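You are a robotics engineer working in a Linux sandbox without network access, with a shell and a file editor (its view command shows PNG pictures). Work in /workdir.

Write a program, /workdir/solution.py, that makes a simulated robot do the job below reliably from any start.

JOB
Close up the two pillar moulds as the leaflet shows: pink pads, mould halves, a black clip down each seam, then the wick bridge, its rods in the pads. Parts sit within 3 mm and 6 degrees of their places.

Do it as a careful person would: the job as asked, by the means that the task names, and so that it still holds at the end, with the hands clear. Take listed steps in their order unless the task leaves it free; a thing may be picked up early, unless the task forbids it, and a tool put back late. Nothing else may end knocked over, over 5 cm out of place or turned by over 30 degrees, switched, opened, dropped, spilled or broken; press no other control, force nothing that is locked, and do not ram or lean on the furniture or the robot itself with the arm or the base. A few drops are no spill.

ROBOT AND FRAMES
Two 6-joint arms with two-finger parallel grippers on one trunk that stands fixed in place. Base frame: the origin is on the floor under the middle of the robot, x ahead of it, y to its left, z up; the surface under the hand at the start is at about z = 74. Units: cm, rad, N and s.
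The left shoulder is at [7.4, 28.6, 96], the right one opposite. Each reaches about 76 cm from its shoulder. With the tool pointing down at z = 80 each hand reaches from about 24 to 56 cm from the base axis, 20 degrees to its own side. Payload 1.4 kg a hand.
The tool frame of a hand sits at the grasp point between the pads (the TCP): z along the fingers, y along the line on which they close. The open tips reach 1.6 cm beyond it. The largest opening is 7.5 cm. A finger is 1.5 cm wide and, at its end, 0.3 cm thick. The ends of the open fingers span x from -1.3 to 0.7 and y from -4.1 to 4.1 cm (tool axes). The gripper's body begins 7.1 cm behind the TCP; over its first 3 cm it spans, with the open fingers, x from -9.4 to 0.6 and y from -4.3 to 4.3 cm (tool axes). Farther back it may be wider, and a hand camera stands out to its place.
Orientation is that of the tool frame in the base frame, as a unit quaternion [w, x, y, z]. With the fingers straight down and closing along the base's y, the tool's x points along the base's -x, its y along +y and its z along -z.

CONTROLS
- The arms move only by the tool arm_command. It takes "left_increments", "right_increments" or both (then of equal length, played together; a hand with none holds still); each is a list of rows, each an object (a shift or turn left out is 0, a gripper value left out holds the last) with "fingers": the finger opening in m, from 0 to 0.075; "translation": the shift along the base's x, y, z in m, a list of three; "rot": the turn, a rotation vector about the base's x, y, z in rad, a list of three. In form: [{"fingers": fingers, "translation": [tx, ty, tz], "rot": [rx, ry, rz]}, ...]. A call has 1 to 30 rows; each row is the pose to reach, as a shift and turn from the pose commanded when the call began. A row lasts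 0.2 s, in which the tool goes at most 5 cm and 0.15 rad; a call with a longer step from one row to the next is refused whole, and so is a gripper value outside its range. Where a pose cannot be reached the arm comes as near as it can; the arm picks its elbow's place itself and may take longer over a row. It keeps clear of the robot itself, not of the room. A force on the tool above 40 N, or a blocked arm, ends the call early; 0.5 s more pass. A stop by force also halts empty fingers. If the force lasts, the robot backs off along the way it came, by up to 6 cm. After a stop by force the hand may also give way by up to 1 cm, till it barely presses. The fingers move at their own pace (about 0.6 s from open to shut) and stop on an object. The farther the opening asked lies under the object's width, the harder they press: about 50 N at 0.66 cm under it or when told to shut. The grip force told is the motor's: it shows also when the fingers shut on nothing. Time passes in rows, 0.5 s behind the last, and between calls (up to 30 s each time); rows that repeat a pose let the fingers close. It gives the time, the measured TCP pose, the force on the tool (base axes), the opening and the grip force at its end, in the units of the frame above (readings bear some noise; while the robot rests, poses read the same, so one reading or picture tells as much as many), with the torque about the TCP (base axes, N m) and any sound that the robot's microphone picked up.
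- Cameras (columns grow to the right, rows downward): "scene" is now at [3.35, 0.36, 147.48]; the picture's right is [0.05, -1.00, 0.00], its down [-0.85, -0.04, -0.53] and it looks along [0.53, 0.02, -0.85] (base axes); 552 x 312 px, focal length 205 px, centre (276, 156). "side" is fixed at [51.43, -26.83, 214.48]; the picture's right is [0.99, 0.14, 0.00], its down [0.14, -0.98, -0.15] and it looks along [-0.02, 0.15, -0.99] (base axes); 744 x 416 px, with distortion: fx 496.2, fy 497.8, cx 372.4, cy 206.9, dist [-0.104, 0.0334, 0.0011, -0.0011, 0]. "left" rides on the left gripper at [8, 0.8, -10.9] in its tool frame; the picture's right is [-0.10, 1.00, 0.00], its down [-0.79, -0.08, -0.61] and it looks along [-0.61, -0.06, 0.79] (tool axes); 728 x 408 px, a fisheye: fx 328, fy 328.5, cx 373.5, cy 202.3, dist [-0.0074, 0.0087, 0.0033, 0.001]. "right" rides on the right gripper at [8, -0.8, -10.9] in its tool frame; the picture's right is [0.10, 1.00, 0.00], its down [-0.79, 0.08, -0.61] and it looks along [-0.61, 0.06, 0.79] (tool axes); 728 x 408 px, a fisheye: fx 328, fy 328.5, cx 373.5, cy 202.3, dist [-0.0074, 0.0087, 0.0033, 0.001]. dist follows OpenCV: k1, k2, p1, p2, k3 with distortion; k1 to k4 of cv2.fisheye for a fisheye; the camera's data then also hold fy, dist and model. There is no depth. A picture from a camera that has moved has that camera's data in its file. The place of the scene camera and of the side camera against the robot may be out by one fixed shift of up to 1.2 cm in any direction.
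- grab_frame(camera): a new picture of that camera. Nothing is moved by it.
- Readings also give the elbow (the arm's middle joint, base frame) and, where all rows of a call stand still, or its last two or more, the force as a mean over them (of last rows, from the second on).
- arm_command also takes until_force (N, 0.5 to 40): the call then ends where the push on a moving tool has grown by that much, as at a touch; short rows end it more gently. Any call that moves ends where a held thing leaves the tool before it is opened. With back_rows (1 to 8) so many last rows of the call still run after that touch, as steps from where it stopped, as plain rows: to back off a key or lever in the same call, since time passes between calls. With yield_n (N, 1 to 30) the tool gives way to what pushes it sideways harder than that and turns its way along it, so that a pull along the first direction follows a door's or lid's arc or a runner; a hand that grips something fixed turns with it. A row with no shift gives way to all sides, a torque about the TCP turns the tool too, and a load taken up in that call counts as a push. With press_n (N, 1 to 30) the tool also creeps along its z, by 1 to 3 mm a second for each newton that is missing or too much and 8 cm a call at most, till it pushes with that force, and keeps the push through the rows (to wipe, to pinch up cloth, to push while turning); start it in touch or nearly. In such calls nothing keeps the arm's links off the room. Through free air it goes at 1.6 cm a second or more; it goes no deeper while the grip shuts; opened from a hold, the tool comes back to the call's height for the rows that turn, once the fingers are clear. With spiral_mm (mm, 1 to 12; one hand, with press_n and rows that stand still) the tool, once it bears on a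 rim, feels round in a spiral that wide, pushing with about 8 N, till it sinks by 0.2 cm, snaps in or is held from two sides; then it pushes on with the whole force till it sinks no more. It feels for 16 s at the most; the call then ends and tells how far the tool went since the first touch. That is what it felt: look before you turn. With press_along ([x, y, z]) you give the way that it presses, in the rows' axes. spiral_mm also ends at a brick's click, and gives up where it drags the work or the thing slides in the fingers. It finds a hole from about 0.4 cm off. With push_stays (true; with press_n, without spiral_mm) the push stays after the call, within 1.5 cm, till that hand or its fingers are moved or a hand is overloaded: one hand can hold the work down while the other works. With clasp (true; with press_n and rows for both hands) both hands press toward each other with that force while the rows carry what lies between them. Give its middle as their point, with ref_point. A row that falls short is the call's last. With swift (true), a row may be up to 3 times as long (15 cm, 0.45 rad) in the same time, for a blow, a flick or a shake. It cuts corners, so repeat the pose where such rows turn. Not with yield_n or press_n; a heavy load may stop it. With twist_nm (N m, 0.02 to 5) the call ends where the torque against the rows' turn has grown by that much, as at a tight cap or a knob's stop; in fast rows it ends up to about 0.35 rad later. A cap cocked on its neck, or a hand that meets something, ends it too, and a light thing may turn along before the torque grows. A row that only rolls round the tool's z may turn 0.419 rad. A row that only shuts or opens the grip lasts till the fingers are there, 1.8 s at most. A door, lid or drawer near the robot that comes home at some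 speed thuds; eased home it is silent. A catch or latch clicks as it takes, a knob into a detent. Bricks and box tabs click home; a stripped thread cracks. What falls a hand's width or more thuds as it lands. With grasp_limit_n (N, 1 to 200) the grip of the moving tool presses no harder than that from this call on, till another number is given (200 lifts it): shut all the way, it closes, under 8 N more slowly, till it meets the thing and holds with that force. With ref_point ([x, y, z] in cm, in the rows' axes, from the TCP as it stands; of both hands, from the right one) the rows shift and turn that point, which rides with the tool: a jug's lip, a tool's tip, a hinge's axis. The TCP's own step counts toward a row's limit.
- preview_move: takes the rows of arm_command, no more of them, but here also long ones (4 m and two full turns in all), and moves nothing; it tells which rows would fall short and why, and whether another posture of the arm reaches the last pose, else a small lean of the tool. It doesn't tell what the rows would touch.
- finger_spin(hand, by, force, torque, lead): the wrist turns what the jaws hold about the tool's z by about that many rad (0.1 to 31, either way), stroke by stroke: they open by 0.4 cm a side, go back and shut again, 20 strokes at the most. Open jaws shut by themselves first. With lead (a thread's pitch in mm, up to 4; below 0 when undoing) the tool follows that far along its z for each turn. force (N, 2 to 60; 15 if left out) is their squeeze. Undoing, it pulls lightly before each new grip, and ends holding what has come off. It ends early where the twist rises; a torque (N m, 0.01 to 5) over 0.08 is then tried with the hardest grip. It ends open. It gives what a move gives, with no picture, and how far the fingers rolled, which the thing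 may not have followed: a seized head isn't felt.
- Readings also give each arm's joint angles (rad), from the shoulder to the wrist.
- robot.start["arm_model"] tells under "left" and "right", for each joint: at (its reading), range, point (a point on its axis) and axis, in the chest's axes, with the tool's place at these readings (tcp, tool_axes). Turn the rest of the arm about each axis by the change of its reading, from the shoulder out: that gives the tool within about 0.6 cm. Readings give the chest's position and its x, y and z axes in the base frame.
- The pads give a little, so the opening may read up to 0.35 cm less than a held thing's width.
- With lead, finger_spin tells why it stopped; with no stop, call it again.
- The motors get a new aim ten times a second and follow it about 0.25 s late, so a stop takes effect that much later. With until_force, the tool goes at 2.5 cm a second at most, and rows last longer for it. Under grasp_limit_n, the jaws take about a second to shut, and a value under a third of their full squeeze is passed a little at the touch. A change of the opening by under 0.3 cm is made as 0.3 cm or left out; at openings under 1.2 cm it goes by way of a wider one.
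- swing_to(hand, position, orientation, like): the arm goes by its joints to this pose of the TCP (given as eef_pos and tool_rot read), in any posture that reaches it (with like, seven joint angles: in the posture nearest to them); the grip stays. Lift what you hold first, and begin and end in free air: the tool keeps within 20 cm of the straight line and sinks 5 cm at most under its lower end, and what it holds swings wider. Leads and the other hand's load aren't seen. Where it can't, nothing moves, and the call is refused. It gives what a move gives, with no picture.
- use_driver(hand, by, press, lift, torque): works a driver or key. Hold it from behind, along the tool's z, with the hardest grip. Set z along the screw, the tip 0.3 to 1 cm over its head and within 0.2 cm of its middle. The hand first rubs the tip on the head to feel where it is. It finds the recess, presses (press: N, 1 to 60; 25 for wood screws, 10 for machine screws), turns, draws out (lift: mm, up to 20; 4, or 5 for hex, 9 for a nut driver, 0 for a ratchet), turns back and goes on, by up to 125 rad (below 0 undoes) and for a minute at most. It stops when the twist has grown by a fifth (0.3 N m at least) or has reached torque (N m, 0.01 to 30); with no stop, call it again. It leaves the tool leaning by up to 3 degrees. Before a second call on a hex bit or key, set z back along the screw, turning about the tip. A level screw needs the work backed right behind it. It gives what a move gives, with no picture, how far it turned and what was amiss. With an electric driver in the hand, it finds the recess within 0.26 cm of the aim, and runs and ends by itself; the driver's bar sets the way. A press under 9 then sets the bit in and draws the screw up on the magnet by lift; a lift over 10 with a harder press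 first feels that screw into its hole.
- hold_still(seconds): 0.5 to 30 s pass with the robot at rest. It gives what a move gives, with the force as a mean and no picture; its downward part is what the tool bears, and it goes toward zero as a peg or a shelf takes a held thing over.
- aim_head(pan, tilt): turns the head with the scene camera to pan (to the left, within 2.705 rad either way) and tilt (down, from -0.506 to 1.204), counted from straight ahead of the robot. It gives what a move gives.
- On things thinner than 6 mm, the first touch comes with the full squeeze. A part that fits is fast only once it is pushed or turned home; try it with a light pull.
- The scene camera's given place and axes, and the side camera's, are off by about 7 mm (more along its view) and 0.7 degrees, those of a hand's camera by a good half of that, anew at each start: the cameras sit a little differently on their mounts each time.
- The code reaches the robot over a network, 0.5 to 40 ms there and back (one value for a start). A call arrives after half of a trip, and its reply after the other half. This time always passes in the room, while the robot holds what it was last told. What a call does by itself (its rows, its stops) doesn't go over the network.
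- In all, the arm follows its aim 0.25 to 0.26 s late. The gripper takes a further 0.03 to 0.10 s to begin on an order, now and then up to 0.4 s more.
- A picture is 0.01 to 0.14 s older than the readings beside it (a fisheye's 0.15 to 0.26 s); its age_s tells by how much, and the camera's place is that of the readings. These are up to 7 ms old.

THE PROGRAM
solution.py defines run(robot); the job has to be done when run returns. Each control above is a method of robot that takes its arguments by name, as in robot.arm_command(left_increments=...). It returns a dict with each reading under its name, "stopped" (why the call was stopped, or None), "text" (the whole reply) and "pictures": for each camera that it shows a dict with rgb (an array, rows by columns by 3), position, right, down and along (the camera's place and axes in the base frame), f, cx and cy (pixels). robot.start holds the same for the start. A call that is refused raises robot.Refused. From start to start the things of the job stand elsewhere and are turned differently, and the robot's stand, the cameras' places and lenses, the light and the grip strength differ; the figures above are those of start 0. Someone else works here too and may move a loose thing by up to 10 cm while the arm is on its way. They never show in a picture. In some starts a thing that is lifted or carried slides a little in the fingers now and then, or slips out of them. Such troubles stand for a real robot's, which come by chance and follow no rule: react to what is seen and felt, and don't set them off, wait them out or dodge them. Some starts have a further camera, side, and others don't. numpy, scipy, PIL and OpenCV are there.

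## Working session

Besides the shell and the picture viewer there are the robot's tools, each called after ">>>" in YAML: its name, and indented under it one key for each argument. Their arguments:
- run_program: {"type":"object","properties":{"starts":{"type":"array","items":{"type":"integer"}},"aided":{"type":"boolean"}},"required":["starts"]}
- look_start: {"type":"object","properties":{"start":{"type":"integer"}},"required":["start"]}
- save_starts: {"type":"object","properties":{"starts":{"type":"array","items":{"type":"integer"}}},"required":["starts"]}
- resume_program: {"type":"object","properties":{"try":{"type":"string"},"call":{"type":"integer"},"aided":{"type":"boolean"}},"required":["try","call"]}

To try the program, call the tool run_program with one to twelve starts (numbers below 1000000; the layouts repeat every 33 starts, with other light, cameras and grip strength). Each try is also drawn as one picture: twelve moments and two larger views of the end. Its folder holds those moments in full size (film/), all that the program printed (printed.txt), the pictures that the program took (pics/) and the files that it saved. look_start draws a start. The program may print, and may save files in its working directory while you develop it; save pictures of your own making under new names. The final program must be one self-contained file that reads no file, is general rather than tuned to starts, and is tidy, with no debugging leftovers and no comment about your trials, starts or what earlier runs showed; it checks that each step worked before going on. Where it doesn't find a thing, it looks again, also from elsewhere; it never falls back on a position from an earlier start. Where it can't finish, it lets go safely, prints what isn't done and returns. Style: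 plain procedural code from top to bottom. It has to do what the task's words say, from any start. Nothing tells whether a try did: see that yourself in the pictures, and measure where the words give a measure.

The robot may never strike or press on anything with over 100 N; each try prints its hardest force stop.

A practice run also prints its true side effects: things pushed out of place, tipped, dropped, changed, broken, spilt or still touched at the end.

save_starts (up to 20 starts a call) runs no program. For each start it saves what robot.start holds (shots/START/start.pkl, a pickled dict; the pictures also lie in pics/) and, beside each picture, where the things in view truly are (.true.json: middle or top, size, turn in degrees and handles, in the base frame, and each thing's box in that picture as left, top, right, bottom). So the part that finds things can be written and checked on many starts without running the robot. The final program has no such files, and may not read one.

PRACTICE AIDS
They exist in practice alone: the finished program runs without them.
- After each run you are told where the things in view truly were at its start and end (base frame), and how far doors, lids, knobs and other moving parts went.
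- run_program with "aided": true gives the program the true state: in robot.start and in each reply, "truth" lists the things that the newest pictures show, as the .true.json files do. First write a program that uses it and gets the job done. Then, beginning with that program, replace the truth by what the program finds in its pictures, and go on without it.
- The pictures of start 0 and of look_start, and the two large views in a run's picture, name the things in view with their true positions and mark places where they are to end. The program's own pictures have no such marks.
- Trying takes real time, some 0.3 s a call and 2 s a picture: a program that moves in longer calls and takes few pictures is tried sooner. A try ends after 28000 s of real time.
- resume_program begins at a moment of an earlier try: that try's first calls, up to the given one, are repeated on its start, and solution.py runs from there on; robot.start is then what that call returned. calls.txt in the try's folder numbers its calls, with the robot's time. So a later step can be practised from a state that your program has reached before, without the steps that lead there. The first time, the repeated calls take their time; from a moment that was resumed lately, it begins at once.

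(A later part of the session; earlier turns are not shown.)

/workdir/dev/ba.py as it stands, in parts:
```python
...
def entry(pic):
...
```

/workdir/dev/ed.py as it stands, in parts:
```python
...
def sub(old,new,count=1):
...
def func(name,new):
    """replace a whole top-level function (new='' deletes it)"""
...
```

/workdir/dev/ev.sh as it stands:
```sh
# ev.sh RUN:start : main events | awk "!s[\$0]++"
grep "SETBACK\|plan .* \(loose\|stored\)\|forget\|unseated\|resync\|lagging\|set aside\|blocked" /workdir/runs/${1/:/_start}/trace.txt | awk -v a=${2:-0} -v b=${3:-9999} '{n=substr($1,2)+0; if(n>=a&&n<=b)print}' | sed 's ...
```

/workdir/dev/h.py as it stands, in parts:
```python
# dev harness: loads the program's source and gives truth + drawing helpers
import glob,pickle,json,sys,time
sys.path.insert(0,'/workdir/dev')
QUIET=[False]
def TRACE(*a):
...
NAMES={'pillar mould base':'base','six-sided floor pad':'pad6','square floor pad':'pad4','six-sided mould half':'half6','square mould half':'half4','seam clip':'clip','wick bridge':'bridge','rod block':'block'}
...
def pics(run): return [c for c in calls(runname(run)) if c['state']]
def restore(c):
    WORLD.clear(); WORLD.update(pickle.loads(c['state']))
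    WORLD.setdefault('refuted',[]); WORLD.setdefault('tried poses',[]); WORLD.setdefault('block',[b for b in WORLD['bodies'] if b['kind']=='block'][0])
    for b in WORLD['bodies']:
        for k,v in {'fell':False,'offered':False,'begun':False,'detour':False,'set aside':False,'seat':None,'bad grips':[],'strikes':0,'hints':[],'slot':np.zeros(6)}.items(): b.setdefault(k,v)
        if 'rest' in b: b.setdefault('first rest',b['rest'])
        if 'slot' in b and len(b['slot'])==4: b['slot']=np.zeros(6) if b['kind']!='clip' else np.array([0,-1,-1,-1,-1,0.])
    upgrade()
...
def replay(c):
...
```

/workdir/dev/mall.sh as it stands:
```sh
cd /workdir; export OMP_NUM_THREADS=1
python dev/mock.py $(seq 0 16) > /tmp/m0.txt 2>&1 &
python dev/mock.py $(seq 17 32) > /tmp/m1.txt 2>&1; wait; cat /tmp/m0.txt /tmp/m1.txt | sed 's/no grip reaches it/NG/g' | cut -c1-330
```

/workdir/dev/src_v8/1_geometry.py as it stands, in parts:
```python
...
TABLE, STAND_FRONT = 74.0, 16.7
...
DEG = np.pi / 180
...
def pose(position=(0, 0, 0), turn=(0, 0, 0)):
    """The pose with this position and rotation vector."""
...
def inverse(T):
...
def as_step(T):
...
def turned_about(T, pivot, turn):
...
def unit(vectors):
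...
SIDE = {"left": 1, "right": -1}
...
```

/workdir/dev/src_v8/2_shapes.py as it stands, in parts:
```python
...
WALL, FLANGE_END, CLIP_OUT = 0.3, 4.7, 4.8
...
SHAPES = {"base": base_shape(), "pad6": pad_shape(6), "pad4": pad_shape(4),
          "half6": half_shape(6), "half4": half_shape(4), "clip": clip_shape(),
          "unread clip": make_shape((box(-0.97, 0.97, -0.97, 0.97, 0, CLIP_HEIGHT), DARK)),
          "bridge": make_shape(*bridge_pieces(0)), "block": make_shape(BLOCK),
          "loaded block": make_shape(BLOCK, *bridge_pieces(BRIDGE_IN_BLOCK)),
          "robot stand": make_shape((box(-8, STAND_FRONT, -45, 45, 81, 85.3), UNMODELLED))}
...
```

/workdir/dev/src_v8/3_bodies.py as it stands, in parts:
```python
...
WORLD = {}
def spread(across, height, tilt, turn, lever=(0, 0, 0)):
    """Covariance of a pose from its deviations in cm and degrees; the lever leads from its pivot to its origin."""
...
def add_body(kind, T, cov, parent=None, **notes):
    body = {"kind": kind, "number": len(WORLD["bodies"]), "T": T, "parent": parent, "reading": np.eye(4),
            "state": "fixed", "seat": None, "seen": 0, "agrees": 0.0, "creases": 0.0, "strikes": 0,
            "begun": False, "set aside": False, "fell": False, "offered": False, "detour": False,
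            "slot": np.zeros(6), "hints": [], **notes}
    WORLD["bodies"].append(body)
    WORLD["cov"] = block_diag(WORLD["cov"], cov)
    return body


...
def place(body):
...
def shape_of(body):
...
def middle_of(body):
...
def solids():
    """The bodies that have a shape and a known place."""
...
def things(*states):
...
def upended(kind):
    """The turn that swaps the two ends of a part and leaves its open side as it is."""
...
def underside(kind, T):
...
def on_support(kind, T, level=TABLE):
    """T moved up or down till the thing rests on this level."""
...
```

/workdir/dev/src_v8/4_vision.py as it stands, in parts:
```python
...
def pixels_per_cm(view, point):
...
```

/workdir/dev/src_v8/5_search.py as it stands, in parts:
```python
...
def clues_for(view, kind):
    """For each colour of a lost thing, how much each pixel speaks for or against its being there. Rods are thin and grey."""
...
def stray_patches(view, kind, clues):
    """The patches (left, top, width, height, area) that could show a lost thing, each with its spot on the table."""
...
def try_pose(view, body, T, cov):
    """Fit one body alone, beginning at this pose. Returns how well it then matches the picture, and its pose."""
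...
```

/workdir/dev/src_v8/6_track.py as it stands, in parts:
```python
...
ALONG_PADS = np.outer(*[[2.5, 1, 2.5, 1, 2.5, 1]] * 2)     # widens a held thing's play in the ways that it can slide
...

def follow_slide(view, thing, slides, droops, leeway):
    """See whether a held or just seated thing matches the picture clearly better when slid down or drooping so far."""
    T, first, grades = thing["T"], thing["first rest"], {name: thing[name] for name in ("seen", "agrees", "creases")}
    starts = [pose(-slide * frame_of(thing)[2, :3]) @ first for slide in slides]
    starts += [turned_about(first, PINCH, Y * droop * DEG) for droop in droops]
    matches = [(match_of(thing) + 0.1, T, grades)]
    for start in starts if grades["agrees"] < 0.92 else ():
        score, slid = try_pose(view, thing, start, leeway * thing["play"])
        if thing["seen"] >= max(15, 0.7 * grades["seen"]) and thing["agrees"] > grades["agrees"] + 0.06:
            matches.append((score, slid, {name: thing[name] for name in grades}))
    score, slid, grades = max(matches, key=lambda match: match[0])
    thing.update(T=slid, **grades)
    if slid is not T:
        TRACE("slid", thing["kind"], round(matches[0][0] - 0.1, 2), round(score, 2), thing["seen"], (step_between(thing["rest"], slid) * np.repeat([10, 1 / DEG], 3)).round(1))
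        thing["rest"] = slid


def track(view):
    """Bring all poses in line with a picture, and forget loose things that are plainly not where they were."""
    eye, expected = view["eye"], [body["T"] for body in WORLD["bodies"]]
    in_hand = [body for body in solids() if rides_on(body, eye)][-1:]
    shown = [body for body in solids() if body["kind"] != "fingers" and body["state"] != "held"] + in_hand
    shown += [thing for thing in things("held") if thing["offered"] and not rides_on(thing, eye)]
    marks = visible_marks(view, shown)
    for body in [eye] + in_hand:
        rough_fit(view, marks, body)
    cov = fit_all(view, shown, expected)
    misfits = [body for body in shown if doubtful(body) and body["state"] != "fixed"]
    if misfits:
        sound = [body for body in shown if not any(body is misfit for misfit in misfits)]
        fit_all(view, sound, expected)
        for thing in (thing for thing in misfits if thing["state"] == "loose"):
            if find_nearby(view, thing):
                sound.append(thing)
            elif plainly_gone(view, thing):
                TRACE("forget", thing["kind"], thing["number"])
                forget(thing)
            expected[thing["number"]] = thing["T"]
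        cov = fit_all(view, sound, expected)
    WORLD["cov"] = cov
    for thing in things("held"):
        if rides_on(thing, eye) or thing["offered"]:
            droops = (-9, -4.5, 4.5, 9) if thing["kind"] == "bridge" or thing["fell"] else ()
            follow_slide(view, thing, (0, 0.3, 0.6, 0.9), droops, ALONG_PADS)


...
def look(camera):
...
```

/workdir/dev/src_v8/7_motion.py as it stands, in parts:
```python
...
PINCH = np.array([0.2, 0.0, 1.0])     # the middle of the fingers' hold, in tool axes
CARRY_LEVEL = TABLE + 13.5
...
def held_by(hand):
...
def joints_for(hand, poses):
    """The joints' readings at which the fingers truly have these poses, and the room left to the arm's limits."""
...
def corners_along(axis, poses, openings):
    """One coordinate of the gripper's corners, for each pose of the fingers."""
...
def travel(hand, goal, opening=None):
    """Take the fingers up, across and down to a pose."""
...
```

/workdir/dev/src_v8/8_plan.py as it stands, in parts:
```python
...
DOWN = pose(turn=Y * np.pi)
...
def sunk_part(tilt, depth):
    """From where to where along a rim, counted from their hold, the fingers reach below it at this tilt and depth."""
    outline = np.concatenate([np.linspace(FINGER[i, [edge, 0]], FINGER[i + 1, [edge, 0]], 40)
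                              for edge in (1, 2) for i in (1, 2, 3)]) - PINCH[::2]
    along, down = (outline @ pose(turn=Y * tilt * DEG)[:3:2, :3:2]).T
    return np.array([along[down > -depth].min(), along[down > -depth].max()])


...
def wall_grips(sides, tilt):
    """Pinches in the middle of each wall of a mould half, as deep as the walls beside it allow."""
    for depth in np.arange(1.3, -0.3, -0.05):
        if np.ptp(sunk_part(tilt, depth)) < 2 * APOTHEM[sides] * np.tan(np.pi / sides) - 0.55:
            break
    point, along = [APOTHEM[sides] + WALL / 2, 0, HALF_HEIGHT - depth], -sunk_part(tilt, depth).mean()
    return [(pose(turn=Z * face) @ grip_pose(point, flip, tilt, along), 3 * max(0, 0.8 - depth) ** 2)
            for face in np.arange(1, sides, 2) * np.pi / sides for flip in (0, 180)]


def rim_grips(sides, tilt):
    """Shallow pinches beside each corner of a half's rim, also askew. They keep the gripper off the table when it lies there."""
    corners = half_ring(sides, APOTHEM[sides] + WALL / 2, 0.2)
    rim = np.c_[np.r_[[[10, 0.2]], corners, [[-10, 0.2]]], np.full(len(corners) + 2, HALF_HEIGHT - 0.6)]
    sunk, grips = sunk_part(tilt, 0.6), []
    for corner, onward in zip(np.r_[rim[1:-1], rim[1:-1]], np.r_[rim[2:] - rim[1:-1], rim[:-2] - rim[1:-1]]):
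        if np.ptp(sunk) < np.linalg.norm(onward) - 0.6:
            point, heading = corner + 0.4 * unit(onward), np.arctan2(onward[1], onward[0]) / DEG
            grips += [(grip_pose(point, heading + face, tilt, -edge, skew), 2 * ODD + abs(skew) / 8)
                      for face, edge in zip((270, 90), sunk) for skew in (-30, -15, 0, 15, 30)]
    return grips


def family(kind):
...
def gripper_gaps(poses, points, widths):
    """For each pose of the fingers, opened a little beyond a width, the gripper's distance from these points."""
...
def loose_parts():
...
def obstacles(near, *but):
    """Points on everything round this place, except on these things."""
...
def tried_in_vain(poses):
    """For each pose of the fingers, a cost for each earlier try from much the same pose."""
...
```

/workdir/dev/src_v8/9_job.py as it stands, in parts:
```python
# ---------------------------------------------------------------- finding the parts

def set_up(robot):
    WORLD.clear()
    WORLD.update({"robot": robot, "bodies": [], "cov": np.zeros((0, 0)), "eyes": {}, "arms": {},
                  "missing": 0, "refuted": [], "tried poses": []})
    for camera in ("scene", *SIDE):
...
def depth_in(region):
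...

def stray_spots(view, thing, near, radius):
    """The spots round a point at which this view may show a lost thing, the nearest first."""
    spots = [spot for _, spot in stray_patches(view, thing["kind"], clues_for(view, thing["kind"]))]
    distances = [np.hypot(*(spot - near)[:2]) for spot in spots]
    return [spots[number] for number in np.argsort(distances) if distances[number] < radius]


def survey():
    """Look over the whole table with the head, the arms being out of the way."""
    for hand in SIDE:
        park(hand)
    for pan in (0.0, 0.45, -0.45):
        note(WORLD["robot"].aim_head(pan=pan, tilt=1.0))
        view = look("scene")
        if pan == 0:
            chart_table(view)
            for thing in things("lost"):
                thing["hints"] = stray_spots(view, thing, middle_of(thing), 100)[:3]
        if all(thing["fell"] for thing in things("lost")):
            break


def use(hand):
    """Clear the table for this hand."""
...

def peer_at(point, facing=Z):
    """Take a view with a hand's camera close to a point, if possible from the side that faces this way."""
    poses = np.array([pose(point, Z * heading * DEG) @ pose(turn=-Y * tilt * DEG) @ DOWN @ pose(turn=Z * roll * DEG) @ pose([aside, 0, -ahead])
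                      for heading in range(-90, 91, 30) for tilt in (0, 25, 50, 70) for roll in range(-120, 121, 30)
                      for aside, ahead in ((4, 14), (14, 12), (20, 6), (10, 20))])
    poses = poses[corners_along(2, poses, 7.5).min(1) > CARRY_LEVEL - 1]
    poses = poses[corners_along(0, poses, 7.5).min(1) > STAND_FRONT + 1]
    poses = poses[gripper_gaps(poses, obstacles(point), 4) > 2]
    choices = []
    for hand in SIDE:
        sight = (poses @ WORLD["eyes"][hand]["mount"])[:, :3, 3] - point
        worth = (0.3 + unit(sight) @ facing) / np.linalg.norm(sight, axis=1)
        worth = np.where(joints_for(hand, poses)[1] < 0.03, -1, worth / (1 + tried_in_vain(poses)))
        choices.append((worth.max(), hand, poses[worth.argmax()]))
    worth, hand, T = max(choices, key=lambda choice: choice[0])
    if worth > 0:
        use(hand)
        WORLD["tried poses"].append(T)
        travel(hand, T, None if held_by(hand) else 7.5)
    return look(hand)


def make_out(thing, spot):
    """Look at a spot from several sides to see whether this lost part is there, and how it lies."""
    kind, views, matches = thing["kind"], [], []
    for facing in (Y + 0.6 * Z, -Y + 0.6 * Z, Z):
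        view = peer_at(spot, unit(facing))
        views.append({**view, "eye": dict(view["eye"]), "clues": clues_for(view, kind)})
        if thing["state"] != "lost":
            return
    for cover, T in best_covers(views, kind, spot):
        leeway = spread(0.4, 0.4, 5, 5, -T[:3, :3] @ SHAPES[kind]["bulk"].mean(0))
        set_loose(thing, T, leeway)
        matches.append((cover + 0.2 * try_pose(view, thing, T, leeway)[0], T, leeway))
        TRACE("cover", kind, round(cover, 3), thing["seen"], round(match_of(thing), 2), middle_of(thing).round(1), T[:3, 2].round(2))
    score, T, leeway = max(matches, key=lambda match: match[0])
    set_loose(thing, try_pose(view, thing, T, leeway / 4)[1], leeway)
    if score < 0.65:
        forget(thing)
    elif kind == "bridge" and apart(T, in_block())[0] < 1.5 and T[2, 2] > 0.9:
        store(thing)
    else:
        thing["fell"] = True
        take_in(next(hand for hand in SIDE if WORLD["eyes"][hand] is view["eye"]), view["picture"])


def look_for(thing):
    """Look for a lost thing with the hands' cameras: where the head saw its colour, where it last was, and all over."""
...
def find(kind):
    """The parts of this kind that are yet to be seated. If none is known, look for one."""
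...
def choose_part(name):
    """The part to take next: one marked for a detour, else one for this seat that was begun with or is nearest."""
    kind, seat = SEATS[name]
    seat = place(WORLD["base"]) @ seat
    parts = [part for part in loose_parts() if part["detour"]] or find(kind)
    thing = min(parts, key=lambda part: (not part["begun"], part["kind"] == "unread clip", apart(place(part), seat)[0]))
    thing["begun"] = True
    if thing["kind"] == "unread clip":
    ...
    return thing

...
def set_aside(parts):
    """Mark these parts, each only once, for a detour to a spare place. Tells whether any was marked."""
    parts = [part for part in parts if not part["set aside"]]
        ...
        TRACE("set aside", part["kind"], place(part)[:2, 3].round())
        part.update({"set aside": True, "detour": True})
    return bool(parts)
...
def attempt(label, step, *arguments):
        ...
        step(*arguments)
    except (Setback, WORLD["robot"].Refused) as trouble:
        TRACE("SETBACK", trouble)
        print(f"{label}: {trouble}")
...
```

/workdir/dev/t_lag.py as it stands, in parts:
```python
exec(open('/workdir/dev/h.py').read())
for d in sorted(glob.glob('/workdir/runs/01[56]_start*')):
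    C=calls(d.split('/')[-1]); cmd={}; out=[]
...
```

View /workdir/v/a.png

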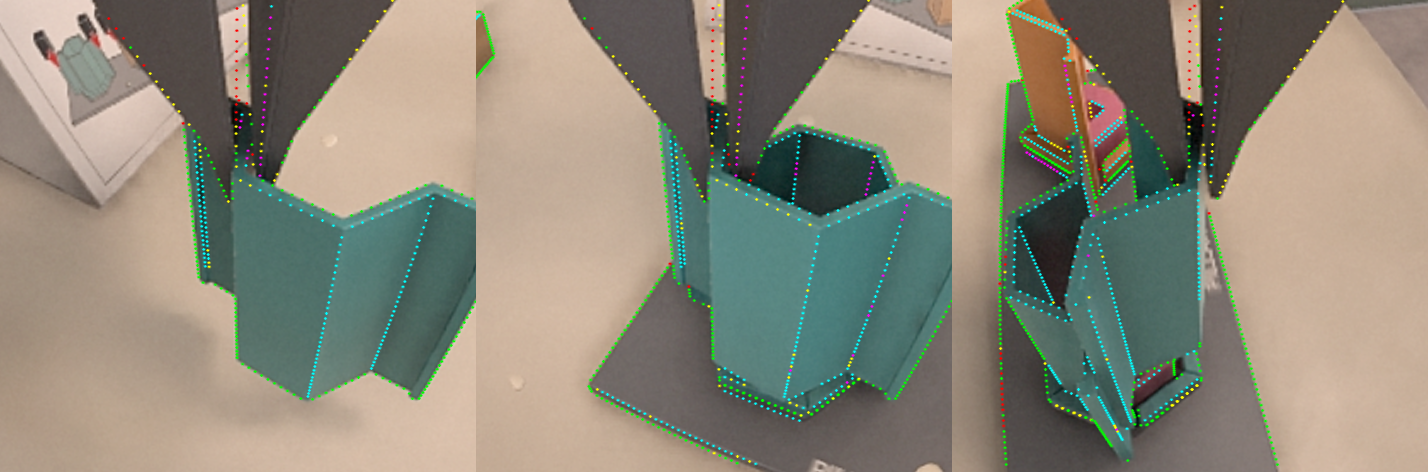

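```bash
cd /workdir/dev; export OMP_NUM_THREADS=1; g(){ awk -v a=$2 -v b=$3 '{n=substr($1,2)+0; if(n>=a&&n<=b)print}' ../runs/016_start$1/trace.txt | awk '!(/cover/&&s[$1]++)' | grep -v "JOB\|stripe.*\[0. 0. 0. 0. 0. 0.\] \[" | sed 's/  */ /g; s/np.float64//g; s/ t[0-9]*\]/]/' | cut -c1-120; }; for s in 14 22 5 9; do echo == $s; n=$(grep "FORCED drop of clip" ../runs/016_start$s/trace.txt | sed 's/\[\([0-9]*\).*/\1/'); g $s $n $((n+110)) | grep "plan\|cover\|SETB\|forget\|nearby\|seated" | grep -v held| head -14; done; echo == 56; grep -B7 "not to be seen" ../runs/016_start56/trace.txt | grep -v "stripe\|JOB" | sed 's/  */ /g' | cut -c1-120
```

```text
== 14
[179 p67] SETBACK FORCED drop of clip
[179 p67] SETBACK the part slipped out of the fingers
[185 p69] nearby unread clip 23 loose 46 0.45 57 0.99 [0.65 0.02]
[195 p72] cover unread clip 0.808 46 0.82 [49.9 -2.1 74.8] [-0.65 -0.76 0. ]
[196 p73] plan unread clip loose left tilt -28 extra 0.0 cost inf direct inf pick inf seat 1.13 None
[196 p73] SETBACK no grip reaches it
[213 p78] cover unread clip 0.854 57 0.95 [49.8 -2. 75. ] [-0.67 -0.74 -0.01]
[217 p79] plan unread clip loose right tilt -44 extra 0.0 cost 9.76 direct inf pick 5.58 seat 0.97 [ 38. -14.]
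[217 p79] plan clip loose left tilt 28 extra 0.0 cost 2.95 direct 1001.93 pick 0.0 seat 1.03 [50. 13.]
[238 p86] plan clip loose left tilt 4 extra 0.0 cost 1.16 direct 1.16 pick 0.0 seat 1.16 None
[269 p100] seated clip [-0.3 0.1 -0.5 0.2 0.9 -0.6] 34 0.87
[272 p101] plan clip loose right tilt -44 extra 0.0 cost 4.33 direct inf pick 0.13 seat 1.13 [26. -5.]
== 22
[204 p80] SETBACK FORCED drop of clip
[204 p80] SETBACK the part slipped out of the fingers
[221 p85] cover unread clip 0.423 56 1.01 [ 21.3 -12.3 76.2] [-0.04 -0.04 -1. ]
[230 p89] cover unread clip 0.477 20 0.65 [ 20.5 -13.1 75.4] [-0.43 -0.9 0.08]
[242 p93] cover unread clip 0.317 37 0.48 [18.2 8.3 82.4] [-0.01 0.88 -0.48]
[255 p97] cover unread clip 0.745 56 1.04 [ 21.1 -12.4 76. ] [-0. -0.03 -1. ]
[257 p98] plan unread clip loose left tilt -28 extra 0.0 cost inf direct inf pick 0.0 seat 1.01 None
[257 p98] SETBACK no grip reaches it
[273 p103] cover unread clip 0.583 56 0.95 [ 21.2 -12.4 76. ] [0.01 0.04 1. ]
[278 p104] plan unread clip loose right tilt 0 extra 0.0 cost 2.51 direct 1001.04 pick 0.0 seat 1.0 [ 29. -17.]
[298 p111] plan clip loose right tilt 4 extra 0.0 cost 1.04 direct 1.04 pick 0.0 seat 1.04 None
== 5
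[201 p75] SETBACK FORCED drop of clip
[201 p75] SETBACK the part slipped out of the fingers
[214 p80] cover unread clip 0.241 49 0.08 [17.1 -9.9 78.5] [-0.56 0.68 0.46]
[224 p84] cover unread clip 0.937 56 0.98 [ 50.6 -28.1 76.1] [-0.03 -0. 1. ]
[226 p85] plan unread clip loose right tilt 0 extra 0.0 cost 2.46 direct 1004.95 pick 0.0 seat 0.93 [ 44. -20.]
[231 p86] SETBACK something has been moved
[231 p86] plan clip loose right tilt 12 extra 0.0 cost 1.07 direct 1.07 pick 0.0 seat 0.99 None
[260 p99] seated clip [ 0.4 -0.9 -0.2 0.1 1.4 -0.7] 28 0.75
[260 p99] plan clip loose right tilt 12 extra 0.0 cost 1.17 direct 1.17 pick 0.0 seat 1.09 None
[291 p113] seated clip [ 0.2 -1.6 0.3 -0.1 0.4 -0.5] 38 0.96
[291 p113] plan clip loose right tilt -4 extra 0.0 cost 2.6 direct 4.93 pick 0.0 seat 1.16 [ 26. -23.]
[310 p120] plan clip loose right tilt 4 extra 0.0 cost 0.96 direct 0.96 pick 0.0 seat 0.96 None
== 9
[233 p93] SETBACK FORCED drop of clip
[233 p93] SETBACK the part slipped out of the fingers
[246 p98] cover unread clip 0.417 31 0.59 [22.7 -6.1 86.2] [ 0. -1. 0.02]
[256 p102] cover unread clip 0.632 24 0.92 [51.2 -7.1 75.1] [-0.62 0.78 0.03]
[258 p103] plan unread clip loose right tilt -56 extra 0.0 cost 9.65 direct inf pick 0.07 seat 0.91 [26. 27.]
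[266 p105] SETBACK something has been moved
[266 p105] plan clip loose left tilt 120 extra 0.0 cost 10.18 direct inf pick 0.0 seat 0.96 [53. 17.]
[289 p113] plan clip loose left tilt 60 extra 0.0 cost 4.82 direct 6.29 pick 0.0 seat 0.96 [41. 31.]
[319 p127] nearby unread clip 23 loose 35 0.35 34 0.35 [0.3 0.02]
[321 p128] nearby unread clip 23 loose 27 0.19 14 0.0 [0. 0.]
== 56
[61 p24 t100] plan clip loose right tilt 36 extra 0.0 cost 8.25 direct 1007.22 pick 5.89 seat 0.0 [32. 25.]
[61 p24 t100] set aside half6 [54. -6.]
[61 p24 t100] plan clip loose right tilt 36 extra 0.0 cost 8.25 direct 1007.22 pick 5.89 seat 0.0 [32. 25.]
[65 p26 t111] miss [-0. -0. 2.6] [ 2.7 -3.6 1.9] [0.2 0.3 0.2]
[67 p27 t114] miss [-0. -0. 2.6] [ 1.1 -1.2 -0.7] [ 0.2 -0. 0.2]
[70 p27 t118] SETBACK the part is not to be seen between the fingers
[70 p27 t118] plan clip loose right tilt 48 extra 0.0 cost 10.2 direct 1010.46 pick 7.5 seat 0.0 [41. 25.]
[74 p29 t126] miss [-0. -0. 2.6] [ 2.7 -2.7 2.5] [0.2 0.1 0.1]
[76 p30 t128] miss [-0. -0. 2.6] [-0.9 0.7 0.4] [ 0.3 0.1 -0.2]
[79 p30 t133] SETBACK the part is not to be seen between the fingers
```

```bash
cd /workdir/dev; export OMP_NUM_THREADS=1; g(){ awk -v a=$2 -v b=$3 '{n=substr($1,2)+0; if(n>=a&&n<=b)print}' ../runs/016_start$1/trace.txt | awk '!(/cover/&&s[$1]++)' | grep -v "JOB\|stripe" | sed 's/  */ /g; s/np.float64//g; s/ t[0-9]*\]/]/' | cut -c1-120; }; n=$(grep "FORCED drop of bridge" ../runs/016_start2/trace.txt | sed 's/\[\([0-9]*\).*/\1/'); g 2 $n 999 | grep -v miss; grep "seated clip" ../runs/016_start2/trace.txt; cat fin.py; python - <<'E'
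exec(open('/workdir/dev/h.py').read())
last=None
for i,c in enumerate(pics('016:2')):
    t=[(x['centre'],x['yaw'],x['tilt']) for x in c['reply'].get('truth',[]) if 'clip' in x['name'] and np.hypot(x['centre'][0]-38.5,x['centre'][1]+1.1)<1]
    if t and t!=last: print(i,c['n'],t); last=t
E
```

```text
[379 p155] REPLY None heard: thud, thud, thud
[379 p155] SETBACK FORCED drop of bridge
[379 p155] SETBACK the part slipped out of the fingers
[397 p160] cover bridge 0.771 71 0.99 [52. 7.6 75.2] [ 0.95 0.3 -0.06]
[397 p160] plan bridge loose left tilt 20 extra 4.4 cost 8.38 direct inf pick 4.0 seat 0.88 [ 47. -23.]
[404 p163] closed 1.32
[406 p164] plan bridge held left tilt 0 extra 0.0 cost 3.84 direct inf pick 0.0 seat 0.81 [ 47. -23.]
[408 p165] plan bridge held right tilt 20 extra 0.4 cost 2.47 direct 2.47 pick 0.0 seat 0.88 None
[417 p169] closed 1.51
[424 p170] plan bridge held right tilt 0 extra 0.0 cost 1.01 direct 1.01 pick 0.0 seat 0.77 None
[434 p175] pressed 0 [ 0.4 -0.2 6.6] [ 0.1 -0.1 0.1]
[440 p178] pressed 0.0 [ 0.7 -0. 0.7] [ 0.3 -0.1 -0.1]
[444 p179] seated bridge [ 1. -4. -0.6 0.6 -0.7 0.6] 206 0.92
[444 p179] SETBACK it doesn't sit right
[444 p179] plan bridge loose left tilt 4 extra 0.0 cost 1.92 direct 1.92 pick 0.98 seat 0.9 None
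[453 p182] closed 1.51
[455 p183] plan bridge held left tilt 0 extra 0.0 cost 0.96 direct 0.96 pick 0.0 seat 0.89 None
[468 p189] pressed 0 [-0.3 -0.4 4.1] [ 0.1 0.1 -0.1]
[472 p191] pressed 0.0 [ 0.2 -0. 1.3] [-0.2 -0.2 0.4]
[476 p192] seated bridge [ 0.3 0.3 0.2 -0. -0.8 0.5] 69 0.94
[478 p193] 
[478 p193] END cpu 126.14553618800001
[247 p98 t405] seated clip [-0.  -0.1 -0.3 -0.4  1.  -0.5] 23 0.67
[299 p120 t483] seated clip [ 0.3 -0.6  0.4 -0.3 -0.2 -0.5] 34 0.94
[334 p136 t535] seated clip [-0.4  0.6 -0.6 -0.1 -1.8  0.4] 41 0.91
[365 p150 t577] seated clip [ 0.2 -0.9  0.6  0.   1.7  0.3] 36 0.85
"""final offsets from the seats, from the last truth in aided logs"""
exec(open('/workdir/dev/h.py').read())
for r in sorted(glob.glob(f'/workdir/runs/{sys.argv[1]}_*')):
    C=[c for c in calls(r.split('/')[-1]) if c['reply'].get('truth')]; tr=C[-1]['reply']['truth']
    B=[t for t in tr if NAMES.get(t['name'])=='base']
    if not B: continue
    Tb=truth_poses(B)[0][1]; out=[]
    for name,(k,seat) in SEATS.items():
        m=apply(seat,SHAPES[k]['middle']); M=[t for t in tr if NAMES.get(t['name'])==k]
        if M:
            t=min(M,key=lambda t:np.linalg.norm(apply(inverse(Tb),t['centre'])-m)); d=(apply(inverse(Tb),t['centre'])-m)*10
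            out.append(f"{np.linalg.norm(d):.1f}"+(f"/{t['tilt']}" if t['tilt'] else '')+(f" {d.round(1)} {t['foot_top_z']}" if k=='bridge' else ''))
        else: out.append('-')
    print(r.split('start')[-1],*out)
87 223 [([38.5, -0.9, 89.8], 22.0, 1)]
88 225 [([38.5, -0.8, 88.0], 21.0, 1)]
89 227 [([38.4, -1.0, 87.3], 22.0, 1)]
90 229 [([38.4, -1.0, 86.9], 22.0, 0)]
91 231 [([38.8, -0.9, 87.8], 22.0, 0)]
92 233 [([38.4, -1.2, 87.1], 22.0, 1)]
93 235 [([38.6, -0.9, 87.3], 22.0, 0)]
94 237 [([38.5, -0.8, 87.3], 23.0, 1)]
95 239 [([38.5, -1.1, 86.0], 22.0, 1)]
96 241 [([38.5, -1.0, 84.1], 22.0, 0)]
97 243 [([38.5, -1.0, 82.8], 22.0, 0)]
98 247 [([38.5, -1.1, 82.8], 22.0, 1)]
134 328 [([38.5, -1.1, 82.8], 22.0, 2)]
178 440 [([38.5, -1.0, 82.8], 22.0, 1)]
179 444 [([38.5, -1.0, 82.8], 22.0, 2)]
183 455 [([38.5, -1.2, 82.8], 16.0, 0)]
192 476 [([38.5, -1.1, 82.8], 16.0, 0)]
```

```bash
cd /workdir/dev; export OMP_NUM_THREADS=1; python - <<'E'
from ed import *
func("stray_spots",'''def stray_spots(view, thing, near, radius):
    """The spots round a point at which this view may show a lost thing: first those that are near, stout and in the open."""
    clues, spots = clues_for(view, thing["kind"]), []
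    depths = depth_in(clues[shape_of(thing)["colours"][0]] > 0.1)
    for (left, top, width, height, _), spot in stray_patches(view, thing["kind"], clues):
        box = np.s_[max(top - 3, 0):top + height + 3, max(left - 3, 0):left + width + 3]
        stoutness, openness = depths[box].max() / pixels_per_cm(view, spot), view["bare"][box].mean()
        distance = np.hypot(*(spot - near)[:2])
        if distance < radius and stoutness > 0.45:
            spots.append((distance - 60 * min(stoutness, 0.9) - 100 * min(openness, 0.4), spot))
    return [spot for _, spot in sorted(spots, key=lambda entry: entry[0])]
''')
func("peer_at",'''def peer_at(point, facing=Z):
    """Take a view with a hand's camera close to a point, if possible from the side that faces this way."""
    turns = [pose(point, Z * heading * DEG) @ pose(turn=-Y * tilt * DEG) @ DOWN @ pose(turn=Z * roll * DEG)
             for heading in range(-90, 91, 30) for tilt in (0, 25, 50, 70) for roll in range(-120, 121, 30)]
    poses = np.array([T @ pose(offset) for T in turns for offset in PEERING_OFFSETS])
    clear = (corners_along(2, poses, 7.5).min(1) > CARRY_LEVEL - 1) & (corners_along(0, poses, 7.5).min(1) > STAND_FRONT + 1)
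    clear[clear] = gripper_gaps(poses[clear], obstacles(point), 4) > 2
    choices = []
    for hand in SIDE:
        sight = (poses @ WORLD["eyes"][hand]["mount"])[:, :3, 3] - point
        worth = np.maximum(0.3 + unit(sight) @ facing, 0.02) / np.linalg.norm(sight, axis=1) / (1 + tried_in_vain(poses))
        worth *= clear & (joints_for(hand, poses)[1] > 0.03)
        choices.append((worth.max(), hand, poses[worth.argmax()]))
    worth, hand, T = max(choices, key=lambda choice: choice[0])
    if worth > 0:
        use(hand)
        WORLD["tried poses"].append(T)
        travel(hand, T, None if held_by(hand) else 7.5)
    return look(hand)
''')
sub('''# ---------------------------------------------------------------- finding the parts
''','''# ---------------------------------------------------------------- finding the parts

# Places of the open fingers against a point, in their own axes, from which the hand's camera sees that point.
PEERING_OFFSETS = [(4, 0, -14.3), (14, 0, -12), (20, 0, -6), (10, 0, -20), (22, 0, -20), (8, 19, -18), (8, -19, -18)]

''')
sub('''        matches.append((cover + 0.2 * try_pose(view, thing, T, leeway)[0], T, leeway))''',
'''        matches.append((cover + 0.4 * try_pose(view, thing, T, leeway)[0] ** 4, T, leeway))''')
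sub('''        leeway = spread(0.4, 0.4, 5, 5, -T[:3, :3] @ SHAPES[kind]["bulk"].mean(0))
''','''        T = T @ upended(kind) if T[2, 2] < 0 and family(kind) in ("half", "clip") else T
        on_table = underside(kind, T) < TABLE + 0.3
        T = on_support(kind, T) if on_table else T
        leeway = spread(0.4, 0.08 if on_table else 0.4, 5, 5, -T[:3, :3] @ SHAPES[kind]["bulk"].mean(0))
''')
sub('''        for thing in things("lost"):
            if thing["fell"]:
                look_for(thing)
''','''        if any(thing["fell"] for thing in things("lost")):
            for thing in things("lost"):
                look_for(thing)
''')
sub('''        part.update({"set aside": True, "detour": True})''','''        part.update({"set aside": 1 + max(body["set aside"] for body in WORLD["bodies"]), "detour": True})''')
sub('''    """Mark these parts, each only once, for a detour to a spare place. Tells whether any was marked."""''','''    """Mark and number these parts, each only once, for a detour to a spare place. Tells whether any was marked."""''')
sub('"set aside": False','"set aside": 0')
sub('''    """The part to take next: one marked for a detour, else one for this seat that was begun with or is nearest."""''','''    """The part to take next: the last one marked for a detour, else one for this seat that was begun with or is nearest."""''')
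sub('''    parts = [part for part in loose_parts() if part["detour"]] or find(kind)''','''    parts = sorted((part for part in loose_parts() if part["detour"]), key=lambda part: part["set aside"])[-1:] or find(kind)''')
sub('''    return np.array([along[down > -depth].min(), along[down > -depth].max()])''','''    return np.array([along[down > -depth].min() - 0.2, along[down > -depth].max()])''')
sub("np.tan(np.pi / sides) - 0.55:","np.tan(np.pi / sides) - 0.4:")
sub("np.linalg.norm(onward) - 0.6:","np.linalg.norm(onward) - 0.4:")
sub('''def follow_slide(view, thing, slides, droops, leeway):
    """See whether a held or just seated thing matches the picture clearly better when slid down or drooping so far."""''','''def follow_slide(view, thing, slides, turns, leeway):
    """See whether a held or just seated thing matches the picture clearly better when slid down or turned so far."""''')
sub("turned_about(first, PINCH, Y * droop * DEG) for droop in droops]","turned_about(first, PINCH, turn) for turn in turns]")
sub('''            droops = (-9, -4.5, 4.5, 9) if thing["kind"] == "bridge" or thing["fell"] else ()
            follow_slide(view, thing, (0, 0.3, 0.6, 0.9), droops, ALONG_PADS)''','''            may_droop = thing["kind"] == "bridge" or thing["fell"]
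            caught_askew = thing["width"] == WALL and thing["parent"]["opening"] > WALL + 0.05
            turns = [axis * angle * DEG for axis in [Y] * may_droop + [Z] * caught_askew for angle in (-10, -5, 5, 10)]
            follow_slide(view, thing, (0, 0.3, 0.6, 0.9), turns, ALONG_PADS)''')
sub('''    except (Setback, WORLD["robot"].Refused) as trouble:
        TRACE("SETBACK", trouble)''','''    except (Setback, ValueError, WORLD["robot"].Refused) as trouble:
        TRACE("SETBACK", trouble, traceback.format_exc() if isinstance(trouble, ValueError) else "")''')
E
sed -i 's/^import glob,pickle,json,sys,time/import glob,pickle,json,sys,time,traceback/' h.py
grep -n "^WALL\|WALL,\|, WALL" src/2_shapes.py | head -3
cat > t_hint.py <<'E'
exec(open('/workdir/dev/h.py').read())
QUIET[0]=True
for d in sorted(glob.glob('/workdir/runs/01[56]_start*')):
    P=pics(d.split('/')[-1])
    for i,c in enumerate(P[3:-1],3):
        if c['kw']['camera']=='scene' and P[i-1]['kw']['camera']!='scene':
            view=replay(c)
            for b in things('lost'):
                known=[middle_of(x) for x in solids() if x['kind'][-4:]==b['kind'][-4:]]
                tr=[np.array(t['centre']) for t in c['reply']['truth'] if NAMES.get(t['name'],'x')==b['kind'].split()[-1]]
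                tr=[t for t in tr if all(np.hypot(*(t-k)[:2])>2.5 for k in known)]
                sp=stray_spots(view,b,middle_of(b),100)
                print(d[-11:],i,b['kind'],b['fell'],''.join('T' if any(np.hypot(*(s-t)[:2])<6 for t in tr) else '.' for s in sp),[t[:2].round().tolist() for t in tr])
E
python t_hint.py; python t_re.py 016:20 93 112 | grep was
```

```text
6:WALL, FLANGE_END, CLIP_OUT = 0.3, 4.7, 4.8
105:    bead = np.array([[FLANGE_END, 0.48], [FLANGE_END - 0.39, 0.48], [FLANGE_END - 0.4, WALL - 0.02]])
107:    outer = np.r_[bead, half_ring(sides, APOTHEM[sides] + WALL - 0.02, WALL - 0.02), bead[::-1] * [-1, 1]]
015_start33 29 pad4 True T. [[32.0, -6.0]]
015_start33 31 pad4 True T. [[32.0, -6.0]]
015_start33 49 pad4 True T. [[32.0, -6.0]]
015_start33 70 pad4 True T. [[32.0, -6.0]]
015_start33 82 pad4 True T.. [[32.0, -6.0]]
015_start33 94 pad4 True T. [[32.0, -6.0]]
015_start33 106 pad4 True T. [[32.0, -6.0]]
015_start33 118 pad4 True T. [[32.0, -6.0]]
015_start33 130 pad4 True T. [[32.0, -6.0]]
015_start33 142 pad4 True T. [[32.0, -6.0]]
015_start33 154 pad4 True T [[32.0, -6.0]]
015_start33 166 pad4 True T. [[32.0, -6.0]]
015_start33 178 pad4 True T.. [[32.0, -6.0]]
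015_start33 190 pad4 True T. [[32.0, -6.0]]
015_start33 202 pad4 True T. [[32.0, -6.0]]
015_start41 54 half4 True T.. [[48.0, 19.0]]
015_start49 4 pad6 True T [[30.0, 43.0]]
015_start56 151 bridge True T [[41.0, 17.0]]
015_start56 153 bridge True T [[41.0, 17.0]]
015_start56 160 bridge True T [[42.0, 17.0]]
015_start56 162 bridge True T [[42.0, 17.0]]
015_start56 164 bridge True T [[42.0, 17.0]]
015_start56 168 bridge True T [[42.0, 17.0]]
015_start56 170 bridge True T [[42.0, 17.0]]
015_start56 172 bridge True T [[42.0, 17.0]]
015_start56 174 bridge True T [[42.0, 17.0]]
015_start56 176 bridge True T [[42.0, 17.0]]
015_start56 178 bridge True T [[42.0, 17.0]]
015_start56 180 bridge True T [[42.0, 17.0]]
015_start56 182 bridge True T [[42.0, 17.0]]
015_start56 184 bridge True T [[42.0, 17.0]]
015_start56 188 bridge True T [[42.0, 17.0]]
015_start56 190 bridge True T [[42.0, 17.0]]
016_start11 7 pad6 True T. [[17.0, 15.0]]
016_start11 7 half6 False T.. [[21.0, 0.0]]
016_start11 7 unread clip False ......................... [[18.0, -29.0]]
016_start14 68 unread clip True TT............ [[45.0, -32.0], [50.0, -2.0]]
016_start14 74 unread clip True T.T............. [[45.0, -32.0], [50.0, -2.0]]
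016_start14 171 bridge True T [[44.0, 42.0]]
016_start15 27 half6 True T. [[48.0, 6.0]]
016_start15 51 half4 True T. [[43.0, -25.0]]
016_start15 51 unread clip False T.............. [[42.0, -18.0]]
/016_start2 6 pad6 True T [[36.0, 14.0]]
/016_start2 156 bridge True T [[52.0, 8.0]]
016_start20 15 pad4 True T. [[54.0, -43.0]]
016_start20 54 half4 True T [[59.0, -17.0]]
016_start20 148 unread clip True T.......... [[35.0, -47.0]]
016_start22 6 pad6 True T [[32.0, 28.0]]
016_start22 81 unread clip True T............... [[22.0, -12.0]]
016_start22 99 unread clip True T................ [[22.0, -12.0]]
016_start22 186 bridge True  [[34.0, 43.0]]
016_start22 204 bridge True . [[42.0, 33.0]]
/016_start5 17 pad4 True T.. [[33.0, 4.0]]
/016_start5 76 unread clip True T............... [[50.0, -29.0]]
/016_start6 26 half6 True T. [[62.0, 30.0]]
/016_start6 182 bridge True T [[54.0, 16.0]]
/016_start9 39 half4 True T..... [[55.0, 20.0]]
/016_start9 94 unread clip True T............... [[51.0, -7.0]]
93 was 1.05 fingers [ 1.52 -1.55 -1.03  0.02 -0.31 -0.18] 74 0.77
112 was 0.49 fingers [ 1.42 -1.58 -0.78  0.07 -0.29 -0.05] 72 0.67
```

```bash
cd /workdir/dev; export OMP_NUM_THREADS=1; python - <<'E'
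exec(open('/workdir/dev/h.py').read())
QUIET[0]=True
for r,ii in (('016:20',(112,113,114)),('014:36',(31,68))):
 P=pics(r)
 for i in ii:
  view=replay(P[i]); th=things('held')[0]; print(r,i,th['seen'],round(th['agrees'],2),th['parent']['opening'],as_step(th['T']@inverse(th['first rest']))[3:]/DEG,end=' | ')
  for a in(5,10):
    s,T=try_pose(view,th,turned_about(th['first rest'],PINCH,Z*a*DEG),ALONG_PADS*th['play']); print(a,round(s,2),th['seen'],end='; ')
  print()
E
```

```text
016:20 112 91 0.46 0.53 [ 0. -0.  0.] | 5 0.87 48; 10 0.97 41; 
016:20 113 109 0.49 0.53 [ 0. -0. -0.] | 5 1.05 65; 10 1.03 65; 
016:20 114 83 0.57 0.5 [ 0.58 -1.81  1.45] | 5 0.64 54; 10 1.01 40; 
014:36 31 126 0.96 0.48 [-0.07  1.08  7.37] | 5 1.05 127; 10 1.03 127; 
014:36 68 128 0.94 0.36 [0.57 0.64 4.06] | 5 1.02 142; 10 1.03 144; 
```

```bash
cd /workdir/dev; export OMP_NUM_THREADS=1; python - <<'E'
from ed import *
sub('''        if thing["seen"] >= max(15, 0.7 * grades["seen"]) and thing["agrees"] > grades["agrees"] + 0.06:''','''        enough = thing["seen"] >= 15 and thing["seen"] * thing["agrees"] > 0.77 * grades["seen"] * grades["agrees"]
        if enough and thing["agrees"] > grades["agrees"] + 0.06:''')
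E
cp /tmp/m0.txt /tmp/m0.old; cp /tmp/m1.txt /tmp/m1.old; timeout 570 sh mall.sh > /dev/null; cat /tmp/m0.txt /tmp/m1.txt | grep -c "Both mou  "; cat /tmp/m0.txt /tmp/m1.txt | grep -v "Both mou  "
rm -rf src_v8; cp -r src src_v8
python build.py drops 11=pad6:0.7,pad4:0.9,bridge:0.4 20=pad4:0.3,half4:0.4,clip:0.5 3=pad6:0.8,clip:0.6,bridge:0.6 7=half6:0.5,bridge:0.7 10=pad4:0.6,clip:0.8,bridge:0.5 13=half4:0.7,bridge:0.8 17=pad6:1,clip:1 19=pad4:0.8,half6:0.7,bridge:0.3 24=clip:0.7,bridge:1 27=pad6:0.9,half4:0.9 31=pad4:1,half6:1,bridge:0.6 34=pad4:0.5,clip:0.9,bridge:0.5
```

```text
33
2212 lines
```

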